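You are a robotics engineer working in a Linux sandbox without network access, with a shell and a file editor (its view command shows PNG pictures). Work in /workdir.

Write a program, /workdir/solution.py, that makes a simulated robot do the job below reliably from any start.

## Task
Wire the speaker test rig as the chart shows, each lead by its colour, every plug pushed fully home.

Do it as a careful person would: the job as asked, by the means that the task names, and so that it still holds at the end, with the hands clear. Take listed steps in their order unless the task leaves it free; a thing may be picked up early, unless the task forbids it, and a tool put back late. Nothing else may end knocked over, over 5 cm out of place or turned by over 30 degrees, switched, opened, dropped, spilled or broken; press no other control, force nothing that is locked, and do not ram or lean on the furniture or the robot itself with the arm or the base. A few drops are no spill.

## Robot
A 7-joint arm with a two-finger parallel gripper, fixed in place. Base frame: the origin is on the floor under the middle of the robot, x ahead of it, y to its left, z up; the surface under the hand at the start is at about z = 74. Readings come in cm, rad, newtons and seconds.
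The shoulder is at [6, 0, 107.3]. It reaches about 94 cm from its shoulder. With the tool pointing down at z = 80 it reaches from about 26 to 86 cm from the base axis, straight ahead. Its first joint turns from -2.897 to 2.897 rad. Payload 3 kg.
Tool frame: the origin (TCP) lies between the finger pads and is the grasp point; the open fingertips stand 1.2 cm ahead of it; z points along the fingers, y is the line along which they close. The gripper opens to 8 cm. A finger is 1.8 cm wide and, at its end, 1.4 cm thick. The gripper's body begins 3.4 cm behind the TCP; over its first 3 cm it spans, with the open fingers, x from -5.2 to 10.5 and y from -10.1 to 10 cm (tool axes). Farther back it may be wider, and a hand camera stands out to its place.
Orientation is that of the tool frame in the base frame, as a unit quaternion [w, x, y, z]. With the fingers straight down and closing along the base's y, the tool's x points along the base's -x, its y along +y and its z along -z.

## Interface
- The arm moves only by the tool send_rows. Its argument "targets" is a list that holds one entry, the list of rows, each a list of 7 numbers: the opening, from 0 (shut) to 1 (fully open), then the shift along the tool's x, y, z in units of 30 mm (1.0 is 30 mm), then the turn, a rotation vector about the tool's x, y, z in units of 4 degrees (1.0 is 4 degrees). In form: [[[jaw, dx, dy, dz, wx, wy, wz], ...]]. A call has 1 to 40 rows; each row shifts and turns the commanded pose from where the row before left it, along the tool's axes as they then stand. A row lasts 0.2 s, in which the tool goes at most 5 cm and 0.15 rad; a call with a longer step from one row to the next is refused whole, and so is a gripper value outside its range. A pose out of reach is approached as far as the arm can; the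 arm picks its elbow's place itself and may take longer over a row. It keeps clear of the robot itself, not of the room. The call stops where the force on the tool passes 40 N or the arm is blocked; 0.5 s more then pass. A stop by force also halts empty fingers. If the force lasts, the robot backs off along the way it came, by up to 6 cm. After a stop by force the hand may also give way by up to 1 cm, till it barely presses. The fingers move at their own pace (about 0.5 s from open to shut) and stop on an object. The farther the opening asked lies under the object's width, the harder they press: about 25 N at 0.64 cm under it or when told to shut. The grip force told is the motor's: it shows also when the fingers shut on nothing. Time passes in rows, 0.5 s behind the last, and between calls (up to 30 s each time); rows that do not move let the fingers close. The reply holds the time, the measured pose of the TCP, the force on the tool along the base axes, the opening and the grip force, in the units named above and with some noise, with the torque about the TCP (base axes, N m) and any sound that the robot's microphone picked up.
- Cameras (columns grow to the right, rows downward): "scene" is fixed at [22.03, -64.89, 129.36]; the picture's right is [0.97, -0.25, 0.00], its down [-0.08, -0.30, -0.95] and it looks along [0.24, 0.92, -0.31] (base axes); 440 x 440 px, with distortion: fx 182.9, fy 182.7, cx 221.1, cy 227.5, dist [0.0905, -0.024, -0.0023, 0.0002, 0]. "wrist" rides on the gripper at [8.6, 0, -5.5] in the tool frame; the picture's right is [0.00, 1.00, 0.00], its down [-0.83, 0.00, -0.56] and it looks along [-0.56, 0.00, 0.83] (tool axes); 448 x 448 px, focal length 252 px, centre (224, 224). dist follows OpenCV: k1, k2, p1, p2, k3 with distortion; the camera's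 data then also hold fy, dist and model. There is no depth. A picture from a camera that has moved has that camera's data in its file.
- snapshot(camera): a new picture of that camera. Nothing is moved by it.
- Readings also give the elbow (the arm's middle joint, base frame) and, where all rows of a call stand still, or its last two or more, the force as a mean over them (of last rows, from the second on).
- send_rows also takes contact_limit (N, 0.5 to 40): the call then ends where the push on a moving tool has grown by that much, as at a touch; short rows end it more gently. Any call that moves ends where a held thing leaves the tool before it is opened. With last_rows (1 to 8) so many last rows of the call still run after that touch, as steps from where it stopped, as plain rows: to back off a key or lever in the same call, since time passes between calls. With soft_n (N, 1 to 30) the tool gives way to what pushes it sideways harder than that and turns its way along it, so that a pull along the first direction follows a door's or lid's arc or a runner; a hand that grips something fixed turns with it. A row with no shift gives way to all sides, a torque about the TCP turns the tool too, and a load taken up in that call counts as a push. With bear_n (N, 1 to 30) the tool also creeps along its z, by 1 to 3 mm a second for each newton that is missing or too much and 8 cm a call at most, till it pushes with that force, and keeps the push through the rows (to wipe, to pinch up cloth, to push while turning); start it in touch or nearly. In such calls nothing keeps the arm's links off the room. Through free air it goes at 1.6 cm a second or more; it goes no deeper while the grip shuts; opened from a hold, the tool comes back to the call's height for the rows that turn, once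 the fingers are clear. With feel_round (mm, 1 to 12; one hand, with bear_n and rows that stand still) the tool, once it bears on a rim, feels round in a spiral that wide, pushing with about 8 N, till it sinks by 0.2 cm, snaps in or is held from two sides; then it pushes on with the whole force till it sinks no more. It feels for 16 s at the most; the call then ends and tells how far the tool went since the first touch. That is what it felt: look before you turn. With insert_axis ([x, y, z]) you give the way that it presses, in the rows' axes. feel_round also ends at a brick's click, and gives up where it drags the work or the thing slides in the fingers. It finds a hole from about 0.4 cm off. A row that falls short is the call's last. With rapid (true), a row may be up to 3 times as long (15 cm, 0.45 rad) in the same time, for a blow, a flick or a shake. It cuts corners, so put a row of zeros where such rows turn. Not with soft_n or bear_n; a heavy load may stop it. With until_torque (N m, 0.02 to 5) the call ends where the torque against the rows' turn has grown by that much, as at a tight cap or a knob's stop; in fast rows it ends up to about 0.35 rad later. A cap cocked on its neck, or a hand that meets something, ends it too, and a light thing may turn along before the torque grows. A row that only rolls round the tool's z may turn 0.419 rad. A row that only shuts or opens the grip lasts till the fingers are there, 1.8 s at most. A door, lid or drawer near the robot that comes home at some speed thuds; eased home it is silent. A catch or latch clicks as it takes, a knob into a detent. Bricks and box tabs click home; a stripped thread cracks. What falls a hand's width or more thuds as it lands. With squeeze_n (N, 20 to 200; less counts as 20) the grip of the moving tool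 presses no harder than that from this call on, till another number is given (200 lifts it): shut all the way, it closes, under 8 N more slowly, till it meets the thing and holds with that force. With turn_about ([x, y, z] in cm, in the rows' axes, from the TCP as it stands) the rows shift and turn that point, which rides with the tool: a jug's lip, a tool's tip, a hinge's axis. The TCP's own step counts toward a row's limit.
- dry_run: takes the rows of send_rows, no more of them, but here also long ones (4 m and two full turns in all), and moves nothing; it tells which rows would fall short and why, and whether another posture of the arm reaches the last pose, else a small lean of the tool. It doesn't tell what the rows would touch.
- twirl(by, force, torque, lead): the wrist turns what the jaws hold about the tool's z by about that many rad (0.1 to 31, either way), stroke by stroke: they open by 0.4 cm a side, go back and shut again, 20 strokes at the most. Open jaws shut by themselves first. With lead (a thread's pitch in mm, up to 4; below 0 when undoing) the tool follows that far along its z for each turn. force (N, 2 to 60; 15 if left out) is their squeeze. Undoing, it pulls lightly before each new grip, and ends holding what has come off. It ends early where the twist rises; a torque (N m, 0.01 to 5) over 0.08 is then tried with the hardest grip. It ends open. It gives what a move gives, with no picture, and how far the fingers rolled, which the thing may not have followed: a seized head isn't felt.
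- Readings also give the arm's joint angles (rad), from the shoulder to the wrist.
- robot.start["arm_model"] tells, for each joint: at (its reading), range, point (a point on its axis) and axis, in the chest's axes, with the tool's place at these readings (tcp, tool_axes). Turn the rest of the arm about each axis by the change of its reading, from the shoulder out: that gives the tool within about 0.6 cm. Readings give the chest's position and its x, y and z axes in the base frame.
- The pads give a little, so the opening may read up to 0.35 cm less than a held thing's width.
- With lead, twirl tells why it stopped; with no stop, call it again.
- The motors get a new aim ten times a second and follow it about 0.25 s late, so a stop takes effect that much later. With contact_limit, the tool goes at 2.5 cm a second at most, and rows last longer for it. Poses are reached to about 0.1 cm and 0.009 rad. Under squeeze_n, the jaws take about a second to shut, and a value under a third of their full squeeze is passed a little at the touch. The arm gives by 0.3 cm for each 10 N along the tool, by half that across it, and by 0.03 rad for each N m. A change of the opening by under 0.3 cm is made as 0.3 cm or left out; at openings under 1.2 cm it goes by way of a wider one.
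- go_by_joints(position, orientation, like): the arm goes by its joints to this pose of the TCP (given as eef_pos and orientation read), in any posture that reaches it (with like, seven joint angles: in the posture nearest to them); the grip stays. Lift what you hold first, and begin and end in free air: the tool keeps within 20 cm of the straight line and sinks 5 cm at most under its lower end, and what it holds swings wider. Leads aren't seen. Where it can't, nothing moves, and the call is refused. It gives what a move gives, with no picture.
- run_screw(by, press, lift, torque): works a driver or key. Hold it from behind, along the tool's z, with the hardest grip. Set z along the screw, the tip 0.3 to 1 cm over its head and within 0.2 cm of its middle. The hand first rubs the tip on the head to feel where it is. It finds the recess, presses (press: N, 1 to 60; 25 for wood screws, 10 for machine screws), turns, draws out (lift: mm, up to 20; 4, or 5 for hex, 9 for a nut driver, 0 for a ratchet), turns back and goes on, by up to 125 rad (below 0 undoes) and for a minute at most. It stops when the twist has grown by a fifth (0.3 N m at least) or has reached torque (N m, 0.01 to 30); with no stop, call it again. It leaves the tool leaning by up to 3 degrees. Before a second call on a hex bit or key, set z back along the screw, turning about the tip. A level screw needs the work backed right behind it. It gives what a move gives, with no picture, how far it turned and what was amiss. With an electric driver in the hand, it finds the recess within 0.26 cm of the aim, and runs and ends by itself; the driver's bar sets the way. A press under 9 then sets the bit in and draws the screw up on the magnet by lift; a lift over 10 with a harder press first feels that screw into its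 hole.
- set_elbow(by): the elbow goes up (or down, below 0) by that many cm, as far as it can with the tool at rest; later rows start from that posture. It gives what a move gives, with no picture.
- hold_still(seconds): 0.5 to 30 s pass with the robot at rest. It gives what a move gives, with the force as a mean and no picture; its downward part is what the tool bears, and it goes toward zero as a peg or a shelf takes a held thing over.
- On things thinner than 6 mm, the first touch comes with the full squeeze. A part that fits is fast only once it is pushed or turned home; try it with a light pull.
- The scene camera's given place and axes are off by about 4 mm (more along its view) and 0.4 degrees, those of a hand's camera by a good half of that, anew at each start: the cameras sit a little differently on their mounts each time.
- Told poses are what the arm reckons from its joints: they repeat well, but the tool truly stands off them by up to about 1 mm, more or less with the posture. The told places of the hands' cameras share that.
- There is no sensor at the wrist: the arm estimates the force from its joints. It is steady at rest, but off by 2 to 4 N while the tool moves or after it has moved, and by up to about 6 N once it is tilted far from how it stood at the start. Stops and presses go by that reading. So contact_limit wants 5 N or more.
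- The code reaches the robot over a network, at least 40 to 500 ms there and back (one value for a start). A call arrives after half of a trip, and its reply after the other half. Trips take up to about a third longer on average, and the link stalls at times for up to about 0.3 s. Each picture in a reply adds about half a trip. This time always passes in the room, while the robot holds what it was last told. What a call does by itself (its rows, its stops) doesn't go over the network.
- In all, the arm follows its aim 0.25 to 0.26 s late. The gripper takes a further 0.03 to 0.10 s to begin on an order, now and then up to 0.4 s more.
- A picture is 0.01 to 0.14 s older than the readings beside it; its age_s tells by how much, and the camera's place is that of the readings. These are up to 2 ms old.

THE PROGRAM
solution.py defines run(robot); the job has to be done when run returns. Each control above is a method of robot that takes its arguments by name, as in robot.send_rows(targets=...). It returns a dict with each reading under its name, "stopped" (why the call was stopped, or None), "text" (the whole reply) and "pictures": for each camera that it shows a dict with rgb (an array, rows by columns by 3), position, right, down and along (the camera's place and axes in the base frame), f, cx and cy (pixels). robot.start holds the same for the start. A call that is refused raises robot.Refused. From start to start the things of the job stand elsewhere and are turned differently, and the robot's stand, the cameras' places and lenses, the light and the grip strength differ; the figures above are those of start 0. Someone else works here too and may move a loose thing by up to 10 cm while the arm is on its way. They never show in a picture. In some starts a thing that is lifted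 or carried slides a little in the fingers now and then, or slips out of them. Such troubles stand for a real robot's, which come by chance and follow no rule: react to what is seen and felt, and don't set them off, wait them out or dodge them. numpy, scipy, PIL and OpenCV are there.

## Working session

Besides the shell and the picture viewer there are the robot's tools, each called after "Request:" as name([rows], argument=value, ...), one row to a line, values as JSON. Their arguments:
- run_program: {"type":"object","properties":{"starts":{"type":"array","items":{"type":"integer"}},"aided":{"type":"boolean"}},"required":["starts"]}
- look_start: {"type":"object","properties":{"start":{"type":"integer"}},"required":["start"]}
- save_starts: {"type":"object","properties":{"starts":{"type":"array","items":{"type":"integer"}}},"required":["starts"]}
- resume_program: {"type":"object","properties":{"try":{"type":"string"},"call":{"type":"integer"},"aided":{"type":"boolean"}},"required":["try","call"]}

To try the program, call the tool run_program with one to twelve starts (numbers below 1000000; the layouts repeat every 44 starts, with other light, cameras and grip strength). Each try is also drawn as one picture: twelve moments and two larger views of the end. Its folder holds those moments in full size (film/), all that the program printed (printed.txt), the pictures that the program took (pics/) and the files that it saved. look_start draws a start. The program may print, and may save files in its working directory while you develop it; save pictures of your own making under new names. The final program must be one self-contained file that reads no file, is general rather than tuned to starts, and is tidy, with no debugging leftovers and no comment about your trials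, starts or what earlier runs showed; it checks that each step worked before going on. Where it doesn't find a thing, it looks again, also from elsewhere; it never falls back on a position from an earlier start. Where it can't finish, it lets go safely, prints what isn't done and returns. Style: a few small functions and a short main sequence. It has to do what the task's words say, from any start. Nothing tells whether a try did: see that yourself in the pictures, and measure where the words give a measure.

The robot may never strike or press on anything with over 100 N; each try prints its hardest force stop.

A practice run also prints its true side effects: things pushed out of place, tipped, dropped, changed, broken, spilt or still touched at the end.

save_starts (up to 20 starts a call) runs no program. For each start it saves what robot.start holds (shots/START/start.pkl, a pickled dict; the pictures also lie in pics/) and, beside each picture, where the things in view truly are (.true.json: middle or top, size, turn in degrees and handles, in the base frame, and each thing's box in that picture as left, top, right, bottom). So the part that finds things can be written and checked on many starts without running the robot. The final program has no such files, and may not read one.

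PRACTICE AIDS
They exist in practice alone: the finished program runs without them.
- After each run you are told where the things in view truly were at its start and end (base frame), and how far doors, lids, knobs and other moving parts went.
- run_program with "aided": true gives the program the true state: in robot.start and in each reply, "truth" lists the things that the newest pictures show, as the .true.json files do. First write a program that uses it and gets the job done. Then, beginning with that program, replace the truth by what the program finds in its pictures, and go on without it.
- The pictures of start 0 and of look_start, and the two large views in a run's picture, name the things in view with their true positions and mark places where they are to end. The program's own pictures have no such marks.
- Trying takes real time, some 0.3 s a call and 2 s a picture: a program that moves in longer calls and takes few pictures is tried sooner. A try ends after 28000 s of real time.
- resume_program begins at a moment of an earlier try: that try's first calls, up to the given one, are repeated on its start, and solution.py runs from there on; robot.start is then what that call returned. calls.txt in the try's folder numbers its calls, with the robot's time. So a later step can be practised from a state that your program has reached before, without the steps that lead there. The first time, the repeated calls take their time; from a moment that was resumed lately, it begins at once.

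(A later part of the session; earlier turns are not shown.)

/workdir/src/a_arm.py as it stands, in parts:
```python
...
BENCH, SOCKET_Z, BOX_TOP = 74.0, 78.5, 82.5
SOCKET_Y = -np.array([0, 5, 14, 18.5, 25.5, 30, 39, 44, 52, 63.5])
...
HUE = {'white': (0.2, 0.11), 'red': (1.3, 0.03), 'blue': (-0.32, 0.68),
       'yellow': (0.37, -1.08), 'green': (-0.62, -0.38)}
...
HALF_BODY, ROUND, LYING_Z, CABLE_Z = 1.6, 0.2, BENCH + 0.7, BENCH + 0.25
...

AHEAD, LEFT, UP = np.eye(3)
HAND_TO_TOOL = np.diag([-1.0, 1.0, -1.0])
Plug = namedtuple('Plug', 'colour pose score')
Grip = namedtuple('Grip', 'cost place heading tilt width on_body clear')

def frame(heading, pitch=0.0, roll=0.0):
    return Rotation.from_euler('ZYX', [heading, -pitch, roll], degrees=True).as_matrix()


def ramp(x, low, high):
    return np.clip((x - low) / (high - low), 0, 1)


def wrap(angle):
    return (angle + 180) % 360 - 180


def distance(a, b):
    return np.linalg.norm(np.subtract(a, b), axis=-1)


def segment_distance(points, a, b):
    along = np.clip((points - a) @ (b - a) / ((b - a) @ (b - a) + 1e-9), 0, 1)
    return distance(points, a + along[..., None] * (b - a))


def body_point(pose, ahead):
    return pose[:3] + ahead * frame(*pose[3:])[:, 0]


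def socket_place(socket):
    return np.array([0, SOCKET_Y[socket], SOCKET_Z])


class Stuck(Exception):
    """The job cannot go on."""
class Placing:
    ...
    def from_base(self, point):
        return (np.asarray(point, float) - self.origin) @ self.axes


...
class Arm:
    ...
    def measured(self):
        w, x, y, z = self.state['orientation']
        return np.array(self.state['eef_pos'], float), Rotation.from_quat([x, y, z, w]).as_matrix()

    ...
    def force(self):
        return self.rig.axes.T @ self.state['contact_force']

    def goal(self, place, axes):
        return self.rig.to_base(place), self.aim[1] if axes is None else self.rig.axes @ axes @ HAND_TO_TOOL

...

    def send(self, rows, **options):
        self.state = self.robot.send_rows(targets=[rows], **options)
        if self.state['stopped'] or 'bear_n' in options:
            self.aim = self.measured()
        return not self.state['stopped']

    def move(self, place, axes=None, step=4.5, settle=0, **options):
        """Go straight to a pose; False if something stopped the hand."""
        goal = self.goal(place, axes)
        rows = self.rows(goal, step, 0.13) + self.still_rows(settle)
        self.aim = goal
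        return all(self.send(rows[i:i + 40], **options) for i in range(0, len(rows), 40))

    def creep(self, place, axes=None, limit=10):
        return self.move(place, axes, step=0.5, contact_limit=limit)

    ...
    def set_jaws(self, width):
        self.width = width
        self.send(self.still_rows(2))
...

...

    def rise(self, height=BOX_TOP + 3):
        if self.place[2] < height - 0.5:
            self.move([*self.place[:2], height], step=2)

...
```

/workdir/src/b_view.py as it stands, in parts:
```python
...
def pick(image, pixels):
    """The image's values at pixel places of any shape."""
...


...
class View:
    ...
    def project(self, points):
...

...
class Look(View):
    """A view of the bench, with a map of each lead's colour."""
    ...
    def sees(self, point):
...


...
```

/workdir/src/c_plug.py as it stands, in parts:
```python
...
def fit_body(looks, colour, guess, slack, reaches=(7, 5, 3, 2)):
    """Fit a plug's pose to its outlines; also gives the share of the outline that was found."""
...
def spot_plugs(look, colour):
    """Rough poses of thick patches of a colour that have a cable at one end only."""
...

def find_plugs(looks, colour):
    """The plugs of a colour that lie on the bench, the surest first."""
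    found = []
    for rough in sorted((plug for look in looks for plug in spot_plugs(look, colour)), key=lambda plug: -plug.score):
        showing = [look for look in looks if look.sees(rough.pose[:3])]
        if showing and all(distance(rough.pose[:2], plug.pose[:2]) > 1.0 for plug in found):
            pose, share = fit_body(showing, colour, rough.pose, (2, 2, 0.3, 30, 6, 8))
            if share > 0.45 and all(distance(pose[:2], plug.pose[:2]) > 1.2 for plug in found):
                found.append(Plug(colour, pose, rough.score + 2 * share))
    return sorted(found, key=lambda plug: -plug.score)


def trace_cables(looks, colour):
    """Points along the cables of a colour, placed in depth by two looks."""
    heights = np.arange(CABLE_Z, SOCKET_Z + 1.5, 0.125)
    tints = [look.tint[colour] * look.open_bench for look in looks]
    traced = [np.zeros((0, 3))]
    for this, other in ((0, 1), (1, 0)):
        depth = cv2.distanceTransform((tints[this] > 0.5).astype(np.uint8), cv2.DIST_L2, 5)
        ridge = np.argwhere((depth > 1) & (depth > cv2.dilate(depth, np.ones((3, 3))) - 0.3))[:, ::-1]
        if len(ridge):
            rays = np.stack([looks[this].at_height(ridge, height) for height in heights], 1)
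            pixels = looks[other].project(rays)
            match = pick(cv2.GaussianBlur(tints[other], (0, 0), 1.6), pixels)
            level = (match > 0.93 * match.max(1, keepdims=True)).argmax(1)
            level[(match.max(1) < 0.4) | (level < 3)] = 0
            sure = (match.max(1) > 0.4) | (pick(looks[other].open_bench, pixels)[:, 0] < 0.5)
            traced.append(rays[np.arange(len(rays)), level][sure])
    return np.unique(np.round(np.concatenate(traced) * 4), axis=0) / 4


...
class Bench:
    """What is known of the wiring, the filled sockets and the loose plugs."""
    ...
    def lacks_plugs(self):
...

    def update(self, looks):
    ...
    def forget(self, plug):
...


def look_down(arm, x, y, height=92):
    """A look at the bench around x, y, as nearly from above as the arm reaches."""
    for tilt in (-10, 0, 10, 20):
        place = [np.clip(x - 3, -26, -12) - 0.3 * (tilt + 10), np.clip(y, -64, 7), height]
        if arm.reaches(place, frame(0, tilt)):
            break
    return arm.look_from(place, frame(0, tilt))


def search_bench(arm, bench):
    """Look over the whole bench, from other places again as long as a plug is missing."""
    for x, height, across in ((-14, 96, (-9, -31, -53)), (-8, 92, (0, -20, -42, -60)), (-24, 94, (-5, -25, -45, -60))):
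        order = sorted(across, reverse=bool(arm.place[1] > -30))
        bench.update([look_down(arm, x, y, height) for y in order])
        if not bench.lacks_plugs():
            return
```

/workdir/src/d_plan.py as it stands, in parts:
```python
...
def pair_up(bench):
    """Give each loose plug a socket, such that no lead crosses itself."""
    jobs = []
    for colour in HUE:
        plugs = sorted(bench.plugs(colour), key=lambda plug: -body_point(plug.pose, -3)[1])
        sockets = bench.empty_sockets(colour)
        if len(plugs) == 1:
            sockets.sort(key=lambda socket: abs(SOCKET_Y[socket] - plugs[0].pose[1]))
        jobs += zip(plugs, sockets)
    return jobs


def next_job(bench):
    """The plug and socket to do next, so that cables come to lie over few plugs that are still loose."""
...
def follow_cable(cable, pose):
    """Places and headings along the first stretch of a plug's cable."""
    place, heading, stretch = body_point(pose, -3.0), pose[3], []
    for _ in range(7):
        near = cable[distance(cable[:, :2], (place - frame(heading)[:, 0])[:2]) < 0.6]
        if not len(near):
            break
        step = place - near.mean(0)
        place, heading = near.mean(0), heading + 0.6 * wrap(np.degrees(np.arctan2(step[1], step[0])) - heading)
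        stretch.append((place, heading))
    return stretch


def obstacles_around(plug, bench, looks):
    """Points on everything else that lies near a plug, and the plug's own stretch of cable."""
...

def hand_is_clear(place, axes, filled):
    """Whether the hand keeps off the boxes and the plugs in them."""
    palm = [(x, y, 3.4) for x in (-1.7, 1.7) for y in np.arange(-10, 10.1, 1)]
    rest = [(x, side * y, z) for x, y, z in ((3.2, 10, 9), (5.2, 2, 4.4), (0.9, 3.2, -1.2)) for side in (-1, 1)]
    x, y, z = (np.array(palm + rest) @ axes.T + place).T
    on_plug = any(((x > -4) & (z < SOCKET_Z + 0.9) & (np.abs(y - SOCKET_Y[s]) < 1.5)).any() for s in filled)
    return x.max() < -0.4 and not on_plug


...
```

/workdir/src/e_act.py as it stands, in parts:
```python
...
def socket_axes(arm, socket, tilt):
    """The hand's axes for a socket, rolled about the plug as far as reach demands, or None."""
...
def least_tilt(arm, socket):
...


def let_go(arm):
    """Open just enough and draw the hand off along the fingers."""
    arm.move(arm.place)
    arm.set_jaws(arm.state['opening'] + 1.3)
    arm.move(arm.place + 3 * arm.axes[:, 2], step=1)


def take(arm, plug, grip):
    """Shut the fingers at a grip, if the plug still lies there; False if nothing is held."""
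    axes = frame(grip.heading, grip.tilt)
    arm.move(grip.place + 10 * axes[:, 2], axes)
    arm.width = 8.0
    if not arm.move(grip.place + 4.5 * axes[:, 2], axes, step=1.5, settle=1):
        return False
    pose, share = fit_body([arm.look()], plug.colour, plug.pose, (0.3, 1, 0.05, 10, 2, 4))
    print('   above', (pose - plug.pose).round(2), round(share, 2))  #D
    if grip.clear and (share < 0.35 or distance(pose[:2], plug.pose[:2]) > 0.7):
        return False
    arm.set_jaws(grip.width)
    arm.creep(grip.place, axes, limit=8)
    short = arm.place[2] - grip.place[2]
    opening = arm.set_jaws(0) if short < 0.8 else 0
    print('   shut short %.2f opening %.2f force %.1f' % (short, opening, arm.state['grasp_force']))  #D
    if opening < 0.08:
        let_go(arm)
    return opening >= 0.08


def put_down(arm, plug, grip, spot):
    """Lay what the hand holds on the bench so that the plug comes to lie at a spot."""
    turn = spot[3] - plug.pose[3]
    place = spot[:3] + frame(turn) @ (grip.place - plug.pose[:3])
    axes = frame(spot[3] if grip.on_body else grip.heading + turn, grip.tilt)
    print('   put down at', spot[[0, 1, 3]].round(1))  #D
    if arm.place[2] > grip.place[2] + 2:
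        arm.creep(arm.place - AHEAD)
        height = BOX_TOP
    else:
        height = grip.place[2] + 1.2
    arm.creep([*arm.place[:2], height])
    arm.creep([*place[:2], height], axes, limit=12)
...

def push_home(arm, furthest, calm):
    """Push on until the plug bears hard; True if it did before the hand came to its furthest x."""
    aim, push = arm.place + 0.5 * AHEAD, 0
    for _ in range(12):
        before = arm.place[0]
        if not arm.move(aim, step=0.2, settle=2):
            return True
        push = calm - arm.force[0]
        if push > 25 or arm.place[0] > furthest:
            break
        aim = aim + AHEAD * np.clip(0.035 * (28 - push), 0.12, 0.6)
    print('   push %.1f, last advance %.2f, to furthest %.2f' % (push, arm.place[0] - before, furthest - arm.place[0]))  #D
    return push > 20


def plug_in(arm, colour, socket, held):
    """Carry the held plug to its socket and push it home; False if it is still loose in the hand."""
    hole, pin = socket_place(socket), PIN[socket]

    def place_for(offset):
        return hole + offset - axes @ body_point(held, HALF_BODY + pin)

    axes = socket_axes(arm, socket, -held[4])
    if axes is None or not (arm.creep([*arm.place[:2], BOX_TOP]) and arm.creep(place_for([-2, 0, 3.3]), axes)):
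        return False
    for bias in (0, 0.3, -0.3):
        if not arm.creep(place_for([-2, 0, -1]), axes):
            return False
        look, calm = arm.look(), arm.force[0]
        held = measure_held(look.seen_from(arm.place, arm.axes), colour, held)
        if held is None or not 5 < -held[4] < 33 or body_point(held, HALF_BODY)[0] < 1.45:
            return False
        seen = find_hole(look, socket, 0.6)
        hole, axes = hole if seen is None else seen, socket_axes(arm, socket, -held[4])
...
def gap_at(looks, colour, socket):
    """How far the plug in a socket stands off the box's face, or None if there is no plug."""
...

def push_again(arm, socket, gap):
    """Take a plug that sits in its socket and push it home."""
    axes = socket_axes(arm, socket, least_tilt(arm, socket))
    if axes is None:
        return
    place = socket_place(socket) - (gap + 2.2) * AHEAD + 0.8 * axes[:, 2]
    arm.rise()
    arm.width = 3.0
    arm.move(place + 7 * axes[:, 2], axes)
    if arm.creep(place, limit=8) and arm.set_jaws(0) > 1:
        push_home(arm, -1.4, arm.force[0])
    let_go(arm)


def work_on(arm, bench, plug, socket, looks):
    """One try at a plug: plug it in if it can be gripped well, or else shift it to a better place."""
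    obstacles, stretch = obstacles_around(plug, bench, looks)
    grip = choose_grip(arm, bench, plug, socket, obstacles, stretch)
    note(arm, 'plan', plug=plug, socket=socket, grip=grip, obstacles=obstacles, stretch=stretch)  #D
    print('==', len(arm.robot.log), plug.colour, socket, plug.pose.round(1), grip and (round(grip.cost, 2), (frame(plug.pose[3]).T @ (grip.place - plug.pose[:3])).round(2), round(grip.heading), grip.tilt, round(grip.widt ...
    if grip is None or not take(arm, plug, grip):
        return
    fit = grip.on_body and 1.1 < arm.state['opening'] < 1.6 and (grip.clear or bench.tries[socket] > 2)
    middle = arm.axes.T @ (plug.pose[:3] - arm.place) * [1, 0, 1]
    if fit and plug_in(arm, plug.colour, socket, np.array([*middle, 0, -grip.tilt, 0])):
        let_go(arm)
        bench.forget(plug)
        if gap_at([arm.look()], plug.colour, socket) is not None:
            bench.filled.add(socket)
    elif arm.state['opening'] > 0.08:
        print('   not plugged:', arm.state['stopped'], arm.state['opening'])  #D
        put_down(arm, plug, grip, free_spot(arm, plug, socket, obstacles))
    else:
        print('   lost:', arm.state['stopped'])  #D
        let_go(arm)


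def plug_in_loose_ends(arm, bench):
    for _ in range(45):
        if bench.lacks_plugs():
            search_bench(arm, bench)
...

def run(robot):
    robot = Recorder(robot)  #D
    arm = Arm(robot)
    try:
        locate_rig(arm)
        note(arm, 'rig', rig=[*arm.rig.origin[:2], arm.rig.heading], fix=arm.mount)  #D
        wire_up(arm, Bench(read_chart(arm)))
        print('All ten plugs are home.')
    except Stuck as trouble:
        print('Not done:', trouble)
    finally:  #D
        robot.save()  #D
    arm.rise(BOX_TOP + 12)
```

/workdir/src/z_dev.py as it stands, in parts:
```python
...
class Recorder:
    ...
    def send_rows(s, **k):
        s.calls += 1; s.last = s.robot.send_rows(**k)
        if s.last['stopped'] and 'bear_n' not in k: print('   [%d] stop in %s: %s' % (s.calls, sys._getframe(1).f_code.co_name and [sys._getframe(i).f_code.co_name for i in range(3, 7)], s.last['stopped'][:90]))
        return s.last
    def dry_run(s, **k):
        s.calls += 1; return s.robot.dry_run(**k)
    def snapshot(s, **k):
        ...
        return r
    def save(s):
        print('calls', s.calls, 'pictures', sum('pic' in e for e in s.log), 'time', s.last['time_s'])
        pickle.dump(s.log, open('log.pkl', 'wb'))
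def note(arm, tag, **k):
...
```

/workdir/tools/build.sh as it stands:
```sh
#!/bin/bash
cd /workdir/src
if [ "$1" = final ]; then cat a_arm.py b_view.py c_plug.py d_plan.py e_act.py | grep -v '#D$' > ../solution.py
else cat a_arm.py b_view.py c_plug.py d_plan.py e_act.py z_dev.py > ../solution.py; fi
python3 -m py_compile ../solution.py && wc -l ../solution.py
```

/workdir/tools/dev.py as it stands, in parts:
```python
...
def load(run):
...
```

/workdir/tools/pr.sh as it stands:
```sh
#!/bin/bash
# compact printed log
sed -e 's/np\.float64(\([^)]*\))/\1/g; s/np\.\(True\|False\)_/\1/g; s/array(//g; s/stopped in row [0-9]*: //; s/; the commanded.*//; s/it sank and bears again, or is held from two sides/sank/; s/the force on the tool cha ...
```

View /workdir/v/b.png

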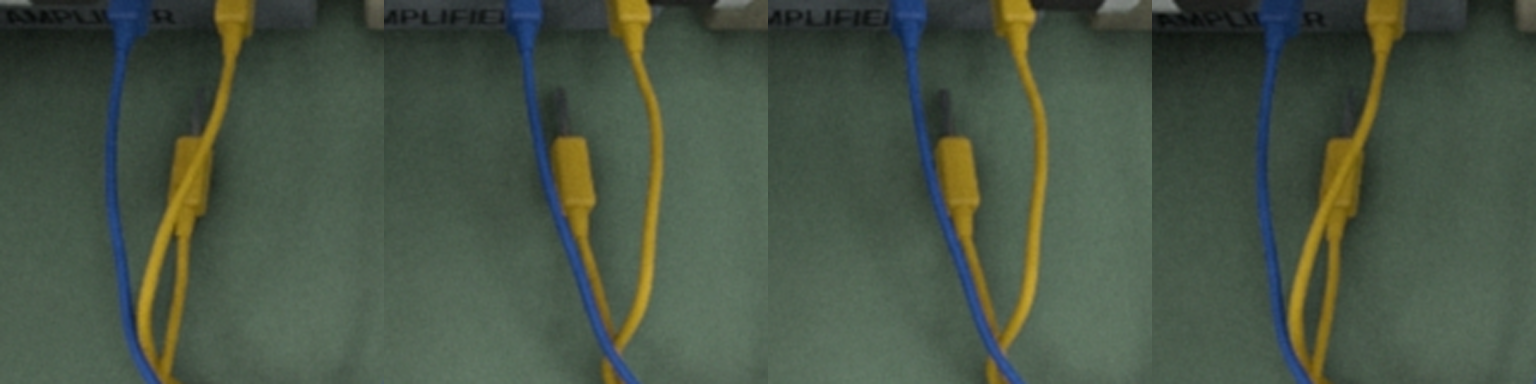

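```bash
cd /workdir; cp -r src src_v1; python3 - <<'E'
def sub(path, old, new):
    s=open(path).read(); assert s.count(old)==1,(path,old,s.count(old)); open(path,'w').write(s.replace(old,new))
def between(path, a, b, new):
    s=open(path).read(); i=s.index(a); j=s.index(b,i) if b else len(s); open(path,'w').write(s[:i]+new+s[j:])
A,B,C,D,E_='src/a_arm.py','src/b_view.py','src/c_plug.py','src/d_plan.py','src/e_act.py'
sub(A,"'cost place heading tilt width on_body clear'","'cost place heading tilt width hover side fit'")
between(A,"    def send(self","    def move(self",'''    def send(self, rows, **options):
        self.state = self.robot.send_rows(targets=[rows], **options)
        failed = self.state['stopped'] or 'out of reach' in self.state['text']
        if failed or 'bear_n' in options:
            self.aim = self.measured()
        return not failed

''')
between(A,"    def rise(self",None,'''    def travel(self, place, axes):
        """Go to a pose in free air with the elbow up; False if the arm doesn't reach it."""
        position, turn = self.goal(place, axes)
        bearing = float(np.arctan2(position[1], position[0]))
        posture = [bearing, 0.2, 0, 2.3, 0, 0.8, bearing - float(np.radians(self.rig.heading))]
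        orientation = np.roll(Rotation.from_matrix(turn).as_quat(), 1)
        try:
            self.state = self.robot.go_by_joints(position=position.tolist(), orientation=orientation.tolist(), like=posture)
        except self.robot.Refused:
            return False
        self.aim = self.measured() if self.state['stopped'] else (position, turn)
        return True

    def rise(self, height):
        if self.place[2] < height - 0.5:
            self.move([*self.place[:2], height], step=2)

    def picture(self):
        return self.robot.snapshot(camera='wrist')['pictures']['wrist']

    def look(self):
        return Look(self.picture(), self.mount, self.rig)

''')
sub(C,'''def find_plugs(looks, colour):''','''def points_backwards(looks, colour, pose):
    """Whether all looks show the cable ahead of a body; in doubt, plugs point at the boxes."""
    ends = [[body_point(pose, side * x) for x in (2.2, 2.7, 3.2, 3.7)] for side in (1, -1)]
    ahead, behind = np.min([pick(look.tint[colour], look.project(ends)) for look in looks], axis=0).mean(1)
    return ahead - behind > 0.3 * np.cos(np.radians(pose[3]))


def find_plugs(looks, colour):''')
sub(C,'''            if share > 0.45 and all(distance(pose[:2], plug''','''            if points_backwards(showing, colour, pose):
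                pose[3:] = wrap(pose[3] + 180), -pose[4], -pose[5]
            if share > 0.45 and all(distance(pose[:2], plug''')
between(C,"def look_down(","def search_bench",'''def look_down(arm, x, y, height=92):
    """A look at the bench around x, y, as nearly from above as the arm reaches."""
    arm.rise(BOX_TOP + 6)
    if arm.width < 8:
        arm.set_jaws(8)
    for tilt in (-10, 0, 10, 20):
        if arm.travel([np.clip(x - 3, -26, -12) - 0.3 * (tilt + 10), np.clip(y, -64, 7), height], frame(0, tilt)):
            break
    return arm.look()


''')
sub(D,"        jobs += zip(plugs, sockets)\n    return jobs","        jobs += zip(plugs, sockets)\n    return [(plug, socket) for plug, socket in jobs if bench.tries[socket] < MOST_TRIES]")
sub(A,"AHEAD, LEFT, UP = np.eye(3)","MOST_TRIES = 9\nAHEAD, LEFT, UP = np.eye(3)")
sub(D,"near = cable[distance(cable[:, :2], (place - frame(heading)[:, 0])[:2]) < 0.6]","near = cable[(distance(cable[:, :2], (place - frame(heading)[:, 0])[:2]) < 0.6) & (cable[:, 2] < place[2] + 0.9)]")
between(D,"def hand_is_clear",None,'''def hand_is_clear(grip, filled):
    """Whether the hand keeps off the boxes and the plugs in them."""
    axes = frame(grip.heading, grip.tilt)
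    hull = [(x, side * y, z) for x, y, z in ((1.7, 10, 3.4), (-1.7, 10, 3.4), (3.2, 10, 9), (-3.2, 10, 9), (5.2, 2, 4.4),
                                             (-10.5, 4, 4.4), (0.9, 3.2, -1.2)) for side in (-1, 1)]
    x, _, z = (np.array(hull) @ axes.T + grip.place).T
    if max(0, grip.side * axes[0, 1]) + x[z < BOX_TOP + 3].max() > -0.4:
        return False
    shape = [(-4.6, 0, 0)] + [(x, y, 0.7) for x in (-3.2, -1.6) for y in (-0.7, 0.7)]
    plugs = np.array([socket_place(socket) + point for socket in filled for point in shape]).reshape(-1, 3)
    x, y, z = ((plugs - grip.place) @ axes).T
    across = np.abs(y - grip.side / 2) - abs(grip.side) / 2
    on_finger = (np.abs(x) < 1.25) & (across < grip.width / 2 + 1.9 + 0.27 * z)
    on_palm = (np.abs(x) < 2) & (across < 10.3) & (z > 3.2)
    return not (on_finger | on_palm).any()


def crowding(obstacles, grip):
    """How much the fingers would land on or shut in; cables higher up are merely pushed aside."""
    x, y, z = ((obstacles - grip.place) @ frame(grip.heading, grip.tilt)).T
    z = z + 1.2
    low = ramp(z, grip.hover + 1.3, grip.hover + 0.5)
    coming_down = ramp(np.abs(y - grip.side), 2.0, 1.5) * ramp(z, grip.hover - 0.3, grip.hover)
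    opened = ramp(np.abs(y) - grip.width / 2, 2.0, 1.5) * ramp(z, -0.25, 0) * (0.05 + 0.95 * low)
    return (ramp(np.abs(x), 1.5, 1.0) * np.maximum(coming_down, opened)).sum() / 10


def fingertip_drop(tilt):
    return 1.2 * np.cos(np.radians(tilt)) + 0.9 * np.sin(np.radians(tilt))


def grip_options(plug, stretch, least_tilt):
    """Ways to take a plug: by its body, fit for plugging in, or else just to shift it."""
    tilts = sorted({max(least_tilt, tilt) for tilt in (15, 20, 26)})
    turns = np.sign(plug.pose[3]) * np.array([0, 10, 20, 30, -15])
    for back, lift, narrow, turn, tilt in product((0.5, 0.2, 0.9, 1.3, -0.6, 2.0), (0, 0.45), (None, 0, -1, 1), turns, tilts):
        fit = 0 < back < 1.5
        width = 1.4 / np.cos(np.radians(turn)) + 1.8 * np.tan(np.radians(abs(turn))) + (1.6 if narrow is None else 0.9)
        place = body_point(plug.pose, -back) + frame(plug.pose[3])[:, 1] * 0.2 * (narrow or 0)
        place[2] = max(place[2], LYING_Z) - 0.48 + lift + fingertip_drop(tilt)
        cost = 0.3 * abs(back - 0.5) + 0.4 * lift + 0.01 * abs(turn) + 0.015 * (tilt - tilts[0])
        cost += (0 if narrow is None else 0.08 + 0.05 * abs(narrow)) + (0 if fit else 0.7)
        yield Grip(cost, place, plug.pose[3] - turn, tilt, width, 1.65 - lift, 0, fit)
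        if abs(plug.pose[3]) > 100 and not turn:
            yield Grip(cost + 0.7, place, wrap(plug.pose[3] + 180), tilt, width, 1.65 - lift, 0, False)
    for k, (place, heading) in enumerate(stretch):
        for turn, tilt in product(np.sign(heading) * np.array([0, 25]), (8, 20)):
            spot = np.array([*place[:2], max(BENCH + 0.03, place[2] - 0.6) + fingertip_drop(tilt)])
            yield Grip(1.3 + 0.06 * k + 0.01 * (abs(turn) + tilt), spot, heading - turn, tilt, 2.2, 1.0, 0, False)


def choose_grip(arm, bench, plug, socket, obstacles, stretch):
    """The least crowded grip that the arm reaches; later tries at a socket vary the choice."""
    chance = np.random.default_rng(bench.tries[socket])
    obstacles = obstacles[distance(obstacles[:, :2], body_point(plug.pose, -3)[:2]) < 13]
    grips = []
    for straight, side in product(grip_options(plug, stretch, least_tilt(arm, socket)), (0, 1, -1, 2.2, -2.2)):
        grip = straight._replace(side=side)
        if hand_is_clear(grip, bench.filled):
            luck = chance.uniform(0, 0.25) * min(3, max(0, bench.tries[socket] - 2))
            grips.append(grip._replace(cost=grip.cost + 0.05 * abs(side) + 2 * crowding(obstacles, grip) + luck))
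    beyond = []
    for grip in sorted(grips, key=lambda grip: grip.cost):
        if not any(grip.tilt <= other.tilt and abs(grip.heading - other.heading) < 5
                   and distance(grip.place, other.place) < 2 for other in beyond):
            if arm.reaches(grip.place, frame(grip.heading, grip.tilt)):
                return grip
            beyond.append(grip)
    return None


def free_spot(arm, plug, socket, obstacles):
    """A pose near a plug where it would lie clear of other things, pointing more at the boxes."""
    heading = plug.pose[3] - np.clip(plug.pose[3], -90, 90)
    options = []
    for x, y in product(np.arange(-24, -10), plug.pose[1] + np.arange(-9, 10)):
        pose = np.array([x, y, LYING_Z, heading, 0, 0])
        ahead, across, height = ((obstacles - pose[:3]) @ frame(heading)).T
        beside = ramp(np.abs(ahead + 0.5), 3.5, 2) * ramp(np.abs(across), 4.2, 2.5)
        beneath = ramp(np.abs(ahead - 0.5), 5, 4) * ramp(np.abs(across), 1.5, 0.8)
        cost = np.sqrt((beside + beneath) @ (0.2 + 0.8 * ramp(height, 2.5, 1.5)) / 10)
        cost += 0.05 * distance(pose[:2], plug.pose[:2]) + 0.03 * abs(y - SOCKET_Y[socket])
        if -66 < y < 4:
            options.append((cost, tuple(pose)))
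    for _, pose in sorted(options)[:40:4]:
        if arm.reaches(np.add(pose[:3], UP), frame(0, 15)):
            return np.array(pose)
    return plug.pose

''')
between(E_,"def let_go","def push_home",'''def let_go(arm):
    """Open just enough and draw the hand off along the fingers."""
    arm.move(arm.place)
    arm.set_jaws(arm.state['opening'] + 1.3)
    arm.creep(arm.place + 3 * arm.axes[:, 2])


def withdraw(arm):
    """Rise towards the boxes, so that a cable that hangs on the fingers slips off."""
    for width in (8, 1.5, 8, 4):
        start = arm.place
        if arm.creep([max(start[0], -8), start[1], 98], limit=9) or not arm.state['stopped']:
            return
        print('   hooked', arm.place.round(1))  #D
        arm.move([max(arm.place[0], -6), arm.place[1], max(arm.place[2] - 6, BOX_TOP + 2)], frame(0, -10), step=1)
        arm.set_jaws(width)
    raise Stuck('a lead hangs on the hand')


def take(arm, plug, grip):
    """Come down with shut fingers, open them low and grip, if the plug still lies there."""
    axes = frame(grip.heading, grip.tilt)
    hover = grip.place + grip.hover * axes[:, 2]
    entry = hover + grip.side * axes[:, 1]
    arm.width = 0
    if not (arm.move(entry + 11 * axes[:, 2], axes) and arm.move(entry + 5 * axes[:, 2], step=1.5, settle=1)):
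        return False
    pose, share = fit_body([arm.look()], plug.colour, plug.pose, (0.3, 1, 0.05, 10, 2, 4))
    print('   above', (pose - plug.pose).round(2), round(share, 2))  #D
    if grip.fit and (share < 0.3 or distance(pose[:2], plug.pose[:2]) > 0.7):
        return False
    if not arm.creep(entry, limit=8):
        return False
    arm.width = grip.width
    if arm.move(hover, step=0.5, settle=1, contact_limit=10):
        arm.creep(grip.place, limit=8)
    short = distance(arm.place, grip.place)
    print('   short %.2f' % short)  #D
    return short < 0.8 and arm.set_jaws(0) > 0.08


def draw_out(arm, grip):
    """Bring what was gripped out from under other leads: back and straight, just over the bench."""
    place = arm.place + 1.6 * UP
    aside = place + grip.side * arm.axes[:, 1]
    halfway = frame(grip.heading / 2, grip.tilt)
    back = [min(aside[0], -10.7), aside[1], place[2]]
    return arm.creep(place) and arm.creep((aside + back) / 2, halfway) and arm.creep(back, frame(0, grip.tilt))


def put_down(arm, plug, grip, spot):
    """Lay what the hand holds on the bench so that the plug comes to lie at a spot."""
    turn = spot[3] - plug.pose[3]
    place = spot[:3] + frame(turn) @ (grip.place - plug.pose[:3])
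    axes = frame(0 if grip.fit else grip.heading + turn, grip.tilt)
    print('   put down at', spot[[0, 1, 3]].round(1))  #D
    if arm.place[2] > grip.place[2] + 2:
        arm.creep(arm.place - AHEAD)
        height = BOX_TOP
    else:
        height = grip.place[2] + 1.4
    arm.creep([*arm.place[:2], height])
    arm.creep([*place[:2], height], axes, limit=12)
    arm.creep([*arm.place[:2], max(place[2], BENCH + fingertip_drop(grip.tilt)) + 0.1], limit=7)


''')
sub(E_,'''    if axes is None or not (arm.creep([*arm.place[:2], BOX_TOP]) and arm.creep(place_for([-2, 0, 3.3]), axes)):
        return False
''','''    if axes is None or not (arm.creep([*arm.place[:2], BOX_TOP]) and arm.creep(place_for([-5.5, 0, 3.3]), axes)
                            and arm.creep(place_for([-2, 0, 2]))):
        return False
''')
between(E_,"def push_again","def run(robot)",'''def push_again(arm, socket, gap):
    """Take a plug that sits in its socket and push it home."""
    axes = socket_axes(arm, socket, least_tilt(arm, socket))
    if axes is None:
        return
    place = socket_place(socket) - (gap + 2.2) * AHEAD + 0.8 * axes[:, 2]
    arm.width = 3.0
    arm.move(place + 4 * axes[:, 2], axes, step=2)
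    if arm.creep(place, limit=8) and arm.set_jaws(0) > 1:
        push_home(arm, -1.4, arm.force[0])
    let_go(arm)


def make_sure(arm, bench, socket):
    """Look at a plug that was just let go, and push again while it isn't home."""
    for again in (True, True, False):
        gap = gap_at([arm.look()], bench.wiring[socket], socket)
        if gap is None:
            return
        bench.filled.add(socket)
        if gap < HOME_GAP:
            return
        if again:
            push_again(arm, socket, gap)


def work_on(arm, bench, plug, socket, looks):
    """One try at a plug: plug it in if it can be gripped well, or else shift it to a better place."""
    obstacles, stretch = obstacles_around(plug, bench, looks)
    grip = choose_grip(arm, bench, plug, socket, obstacles, stretch)
    note(arm, 'plan', plug=plug, socket=socket, grip=grip, obstacles=obstacles, stretch=stretch)  #D
    print('==', len(arm.robot.log), plug.colour, socket, plug.pose.round(1), grip and 'cost %.2f at %s head %.0f tilt %d w %.1f side %.1f %s' % (grip.cost, (frame(plug.pose[3]).T @ (grip.place - plug.pose[:3])).round(1), grip.heading, grip.tilt, grip.width, grip.side, 'fit' if grip.fit else 'SHIFT'))  #D
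    if grip is None:
        return
    plugged = False
    if take(arm, plug, grip):
        print('   opening %.2f force %.0f' % (arm.state['opening'], arm.state['grasp_force']))  #D
        middle = arm.axes.T @ (plug.pose[:3] - arm.place) * [1, 0, 1]
        plugged = (grip.fit and 1.1 < arm.state['opening'] < 1.6 and draw_out(arm, grip)
                   and plug_in(arm, plug.colour, socket, np.array([*middle, 0, -grip.tilt, 0])))
        if not plugged and arm.state['opening'] > 0.08:
            put_down(arm, plug, grip, free_spot(arm, plug, socket, obstacles))
    let_go(arm)
    if plugged:
        bench.forget(plug)
        make_sure(arm, bench, socket)
    else: print('   NOT PLUGGED')  #D
    withdraw(arm)


def plug_in_loose_ends(arm, bench):
    searched_with = None
    while True:
        if bench.lacks_plugs() and (searched_with != len(bench.filled) or not bench.loose):
            searched_with = len(bench.filled)
            search_bench(arm, bench)
        if not pair_up(bench):
            return
        wanted, socket = next_job(bench)
        x, y = wanted.pose[:2]
        sides = sorted((np.clip(y, -57, 0) + side for side in (-7, 7)), key=lambda side: abs(side - arm.place[1]))
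        looks = [look_down(arm, x, side) for side in sides]
        bench.update(looks)
        plug, socket = next_job(bench) if pair_up(bench) else (None, socket)
        bench.tries[socket] += 1
        if plug and distance(plug.pose[:2], (x, y)) < 9:
            work_on(arm, bench, plug, socket, looks)


def inspect_sockets(arm, bench):
    """Look at all sockets; gives the gaps of the plugs that are in them but not home."""
    looks = []
    arm.rise(BOX_TOP + 6)
    arm.set_jaws(8)
    for y in sorted(np.arange(4, -64, -9.5), reverse=bool(arm.place[1] > -30)):
        if arm.travel([-8, y, 87], frame(0, 20)):
            looks.append(arm.look())
    gaps = {socket: gap_at(sorted(looks, key=lambda look: abs(look.place[1] - SOCKET_Y[socket]))[:3], colour, socket)
            for socket, colour in enumerate(bench.wiring)}
    bench.filled = {socket for socket, gap in gaps.items() if gap is not None}
    return {socket: gap for socket, gap in gaps.items() if gap is not None and gap > HOME_GAP}


def wire_up(arm, bench):
    for last in (False, False, False, True):
        plug_in_loose_ends(arm, bench)
        proud = inspect_sockets(arm, bench)
        if len(bench.filled) == 10 and not proud:
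            return
        for socket, gap in () if last else proud.items():
            arm.rise(BOX_TOP + 6)
            arm.travel(socket_place(socket) + [-7, 0, 10], frame(0, 20))
            push_again(arm, socket, gap)
    raise Stuck(f'empty sockets: {sorted(set(range(10)) - bench.filled)}; not surely home: {sorted(proud)}')


''')
sub(A,"MOST_TRIES = 9","MOST_TRIES, HOME_GAP = 9, 0.28")
Z='src/z_dev.py'
sub(Z,"    def dry_run(s","""    def go_by_joints(s, **k):
        s.calls += 1
        if s.calls > 1000: raise Stuck('dev budget')
        s.last = s.robot.go_by_joints(**k)
        if s.last['stopped']: print('   [%d] STOP in travel: %s' % (s.calls, s.last['stopped'][:90]))
        return s.last
    def dry_run(s""")
sub(Z,"        return s.last\n    def go_by","        if 'out of reach' in s.last['text']: print('   [%d] short in %s: %s' % (s.calls, [sys._getframe(i).f_code.co_name for i in range(3, 6)], s.last['text'].split('out of reach')[1][30:130]))\n        return s.last\n    def go_by")
sub(Z,"        pickle.dump(s.log, open('log.pkl', 'wb'))","        pickle.dump(s.log, open('log.pkl', 'wb')); open('log.txt', 'w').write(''.join(LINES))")
open(Z,'a').write('''LINES, real_print = [], print
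def print(*a):
    LINES.append(' '.join(map(str, a)) + '\\n')
    if str(a[0]).startswith(('All ten', 'Not done', 'calls')): real_print(*a)
''')
sub('tools/pr.sh','printed.txt','log.txt')
E
tools/build.sh; sed -i 's/g=Grip(\*e\[.grip.\]); G=frame(g.heading)/g=Grip(*e["grip"]); G=frame(g.heading); cv2.circle(top,px(g.place+g.side*G[:,1]),4,(255,255,255),1)/' tools/show.py
cat > /tmp/a.py <<'E'
exec(open('tools/dev.py').read())
print=real_print
L,rig,fix=load('011_start26')
class A:
    def reaches(s,*a): return True
    rig=rig
W=['white','red','white','red','blue','yellow','blue','yellow','green','green']
for run,k,filled in (('011_start26',97,{0,1,2,3,4,5,6}),('011_start26',63,{0,1,2,4,5,6}),('011_start26',38,{0,1,2}),('011_start36',83,{0,1,2,3,4,6,7}),('011_start36',43,{0,1,2,3,6}),('011_start36',73,{0,1,2,3,6,7,8,9})):
    L,rig,fix=load(run); e=L[k]; b=Bench(W); b.filled=filled
    t=time.time(); looks=[Look(L[j]['pic'],fix,rig) for j in (k-2,k-1)]; b.update(looks)
    plug=min(b.loose,key=lambda p:distance(p.pose[:2],e['plug'][1][:2])); o,st=obstacles_around(plug,b,looks); t1=time.time()
    g=choose_grip(A(),b,plug,e['socket'],o,st); print(plug.pose.round(1),len(st),g,round(t1-t,1),round(time.time()-t1,1))
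E
python3 /tmp/a.py | sed 's/np.float64//g'
```

```text
1078 ../solution.py
[ -9.3 -27.8  74.7 178.6   0.3  -4.4] 0 Grip(cost=(1.9972062692929808), place=array([ -7.96886495, -27.81113389,  75.64635746]), heading=(-1.415165241062482), tilt=15, width=(3.0), hover=1.65, side=0, fit=False) 0.2 0.2
[ -4.2 -31.   74.7 -42.5  -0.7   5.7] 4 Grip(cost=(0.8522713955297567), place=array([ -4.83875103, -30.4181605 ,  75.75008604]), heading=(-12.548218648203907), tilt=26, width=(4.255811238272278), hover=1.65, side=-2.2, fit=True) 0.2 0.2
[-4.5 -6.3 74.7 18.4  2.4  1. ] 7 Grip(cost=(0.3465556945728883), place=array([-4.98757604, -6.44709805, 75.65544927]), heading=(8.361517670532539), tilt=20, width=(3.33898582191528), hover=1.65, side=-1, fit=True) 0.2 0.3
[ -5.6 -22.3  74.7  43.9   0.   -7. ] 1 Grip(cost=(0.5029879578320436), place=array([ -5.94314234, -22.60327522,  75.61204813]), heading=(13.946601064140317), tilt=15, width=(4.255811238272278), hover=1.65, side=0, fit=True) 0.1 0.3
[ -6.5 -42.5  74.7 -54.1   0.4   8.4] 7 Grip(cost=(0.49689096016486356), place=array([ -6.74758361, -42.08967203,  75.61204813]), heading=(-24.112311149315104), tilt=15, width=(4.255811238272278), hover=1.65, side=0, fit=True) 0.2 0.2
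[ -7.3 -42.6  74.7 -59.7   1.7   7.5] 7 Grip(cost=(1.128942262100248), place=array([ -7.36536123, -42.46519487,  76.07538892]), heading=(-29.74285176859432), tilt=15, width=(4.255811238272278), hover=1.2, side=1, fit=True) 0.1 0.3
```

```bash
cd /workdir; cat > /tmp/ed.py <<'E'
def sub(path, old, new):
    s=open(path).read(); assert s.count(old)==1,(path,old,s.count(old)); open(path,'w').write(s.replace(old,new))
def between(path, a, b, new):
    s=open(path).read(); i=s.index(a); j=s.index(b,i) if b else len(s); open(path,'w').write(s[:i]+new+s[j:])
A,B,C,D,E_,Z=['/workdir/src/'+n for n in ('a_arm.py','b_view.py','c_plug.py','d_plan.py','e_act.py','z_dev.py')]
E
cp /tmp/ed.py tools/ed.py; python3 - <<'E'
exec(open('tools/ed.py').read())
between(C,"def points_backwards","def trace_cables",'''def cable_behind(looks, colour, pose):
    """How much more of its colour the looks show behind a body than ahead of it."""
    ends = [[body_point(pose, side * x) for x in (2.1, 2.6, 3.1, 3.6)] for side in (1, -1)]
    ahead, behind = np.swapaxes([pick(look.tint[colour], look.project(ends)) for look in looks], 0, 1)
    return (behind.min(0).mean() + behind.mean()) / 2 - ahead.min(0).mean()


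def find_plugs(looks, colour):
    """The plugs of a colour that lie on the bench, the surest first."""
    fits, found = [], []
    for rough in (plug for look in looks for plug in spot_plugs(look, colour)):
        showing = [look for look in looks if look.sees(rough.pose[:3])]
        if showing:
            pose, share = fit_body(showing, colour, rough.pose, (2, 2, 0.3, 30, 6, 8))
            score = rough.score + 2 * share + cable_behind(showing, colour, pose) + 0.15 * np.cos(np.radians(pose[3]))
            fits += [Plug(colour, pose, score)] if share > 0.45 else []
    for plug in sorted(fits, key=lambda plug: -plug.score):
        if all(segment_distance(plug.pose[:2], body_point(other.pose, -1.5)[:2], body_point(other.pose, 1.5)[:2]) > 1.0
               for other in found):
            found.append(plug)
    return found


''')
E
tools/build.sh; python3 /tmp/a.py | sed 's/np.float64//g' | head -1
cat > tools/chk.py <<'E'
"""compare find_plugs with truth on look_down pairs of aided runs"""
exec(open('/workdir/tools/dev.py').read())
print=real_print
st=Counter()
for run in sys.argv[1:]:
    L,rig,fix=load(run)
    ks=[k for k,e in enumerate(L) if e['tag']=='plan'][:22]
    for k in ks:
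        looks=[Look(L[j]['pic'],fix,rig) for j in (k-2,k-1)]
        T=[(t['name'].split()[0],rig.from_base(t['centre'])) for j in (k-2,k-1) for t in L[j]['truth'] or [] if 'plug' in t['name']]
        for c in HUE:
            tc=[]
            for cc,p in T:
                if cc==c and p[2]<77 and all(distance(p,q)>0.3 for q in tc): tc.append(p)
            F=find_plugs(looks,c); off=0.8 if c!='green' else 0
            for f in F:
                d=min([distance(body_point(f.pose,off)[:2],p[:2]) for p in tc],default=9)
                st['ok' if d<0.35 else 'bad']+=1
                if d>=0.35: print(run,k,'BAD',c,f.pose.round(1),round(f.score,2),round(d,2),'views',sum(l.sees(f.pose[:3]) for l in looks))
                else: st['min']=min(st['min'] or 9,f.score)
            for p in tc:
                if all(l.sees(p) for l in looks) and all(distance(body_point(f.pose,off)[:2],p[:2])>0.35 for f in F): st['miss']+=1; print(run,k,'MISS',c,p.round(1))
print(st)
E
python3 tools/chk.py 011_start26 011_start36 011_start0 011_start13 | tail -40
```

```text
1080 ../solution.py
[ -8.4 -27.8  74.7   0.2  -0.1   3.5] 0 Grip(cost=(1.4483775609091856), place=array([ -8.60357722, -27.79222386,  75.64436546]), heading=(-9.825794337475392), tilt=15, width=(3.33898582191528), hover=1.65, side=0, fit=True) 0.2 0.6
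011_start26 26 BAD blue [-11.3 -40.2  74.9 -17.9   2.7   1.6] 4.38 0.38 views 1
011_start26 32 BAD blue [-13.3 -45.7  74.9 -19.4   2.9   2.4] 4.35 0.38 views 1
011_start36 13 BAD white [-2.1  8.5 74.7  8.7  0.5 -1.3] 2.05 27.74 views 1
011_start36 37 BAD yellow [ -5.8 -21.4  74.9   1.2   3.5  -0.9] 4.38 0.36 views 1
011_start36 95 BAD yellow [ -8.8 -27.5  74.8  35.4   0.1  -9. ] 4.37 0.35 views 2
011_start36 95 MISS yellow [ -7.8 -26.9  74.7]
011_start13 19 BAD green [-13.5 -61.   74.8 -16.6   2.2   0.5] 4.36 0.39 views 1
011_start13 25 BAD white [-33.6 -12.2  74.3 -88.9  -1.   -3.3] 2.39 25.49 views 2
011_start13 37 BAD blue [-10.4 -41.   74.8   3.2   1.6  -3.4] 4.41 0.36 views 1
011_start13 104 MISS green [-13.3 -62.7  74.7]
011_start13 132 MISS green [-13.3 -62.7  74.7]
011_start13 160 MISS green [-13.3 -62.7  74.7]
011_start13 188 MISS green [-13.3 -62.7  74.7]
011_start13 225 MISS green [-13.3 -62.7  74.7]
011_start13 253 MISS green [-13.3 -62.7  74.7]
011_start13 281 MISS green [-13.3 -62.7  74.7]
011_start13 309 MISS green [-13.3 -62.7  74.7]
011_start13 384 MISS green [-13.3 -62.7  74.7]
011_start13 399 MISS green [-13.3 -62.7  74.7]
011_start13 427 MISS green [-13.3 -62.7  74.7]
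Counter({'ok': 194, 'miss': 12, 'bad': 8, 'min': np.float64(3.6000393974679903)})
```

```bash
cd /workdir; python3 - <<'E'
exec(open('tools/ed.py').read())
sub(C,"if share > 0.45 else []","if share > 0.45 and score > 2.8 else []")
E
tools/build.sh
```

```text
1080 ../solution.py
```

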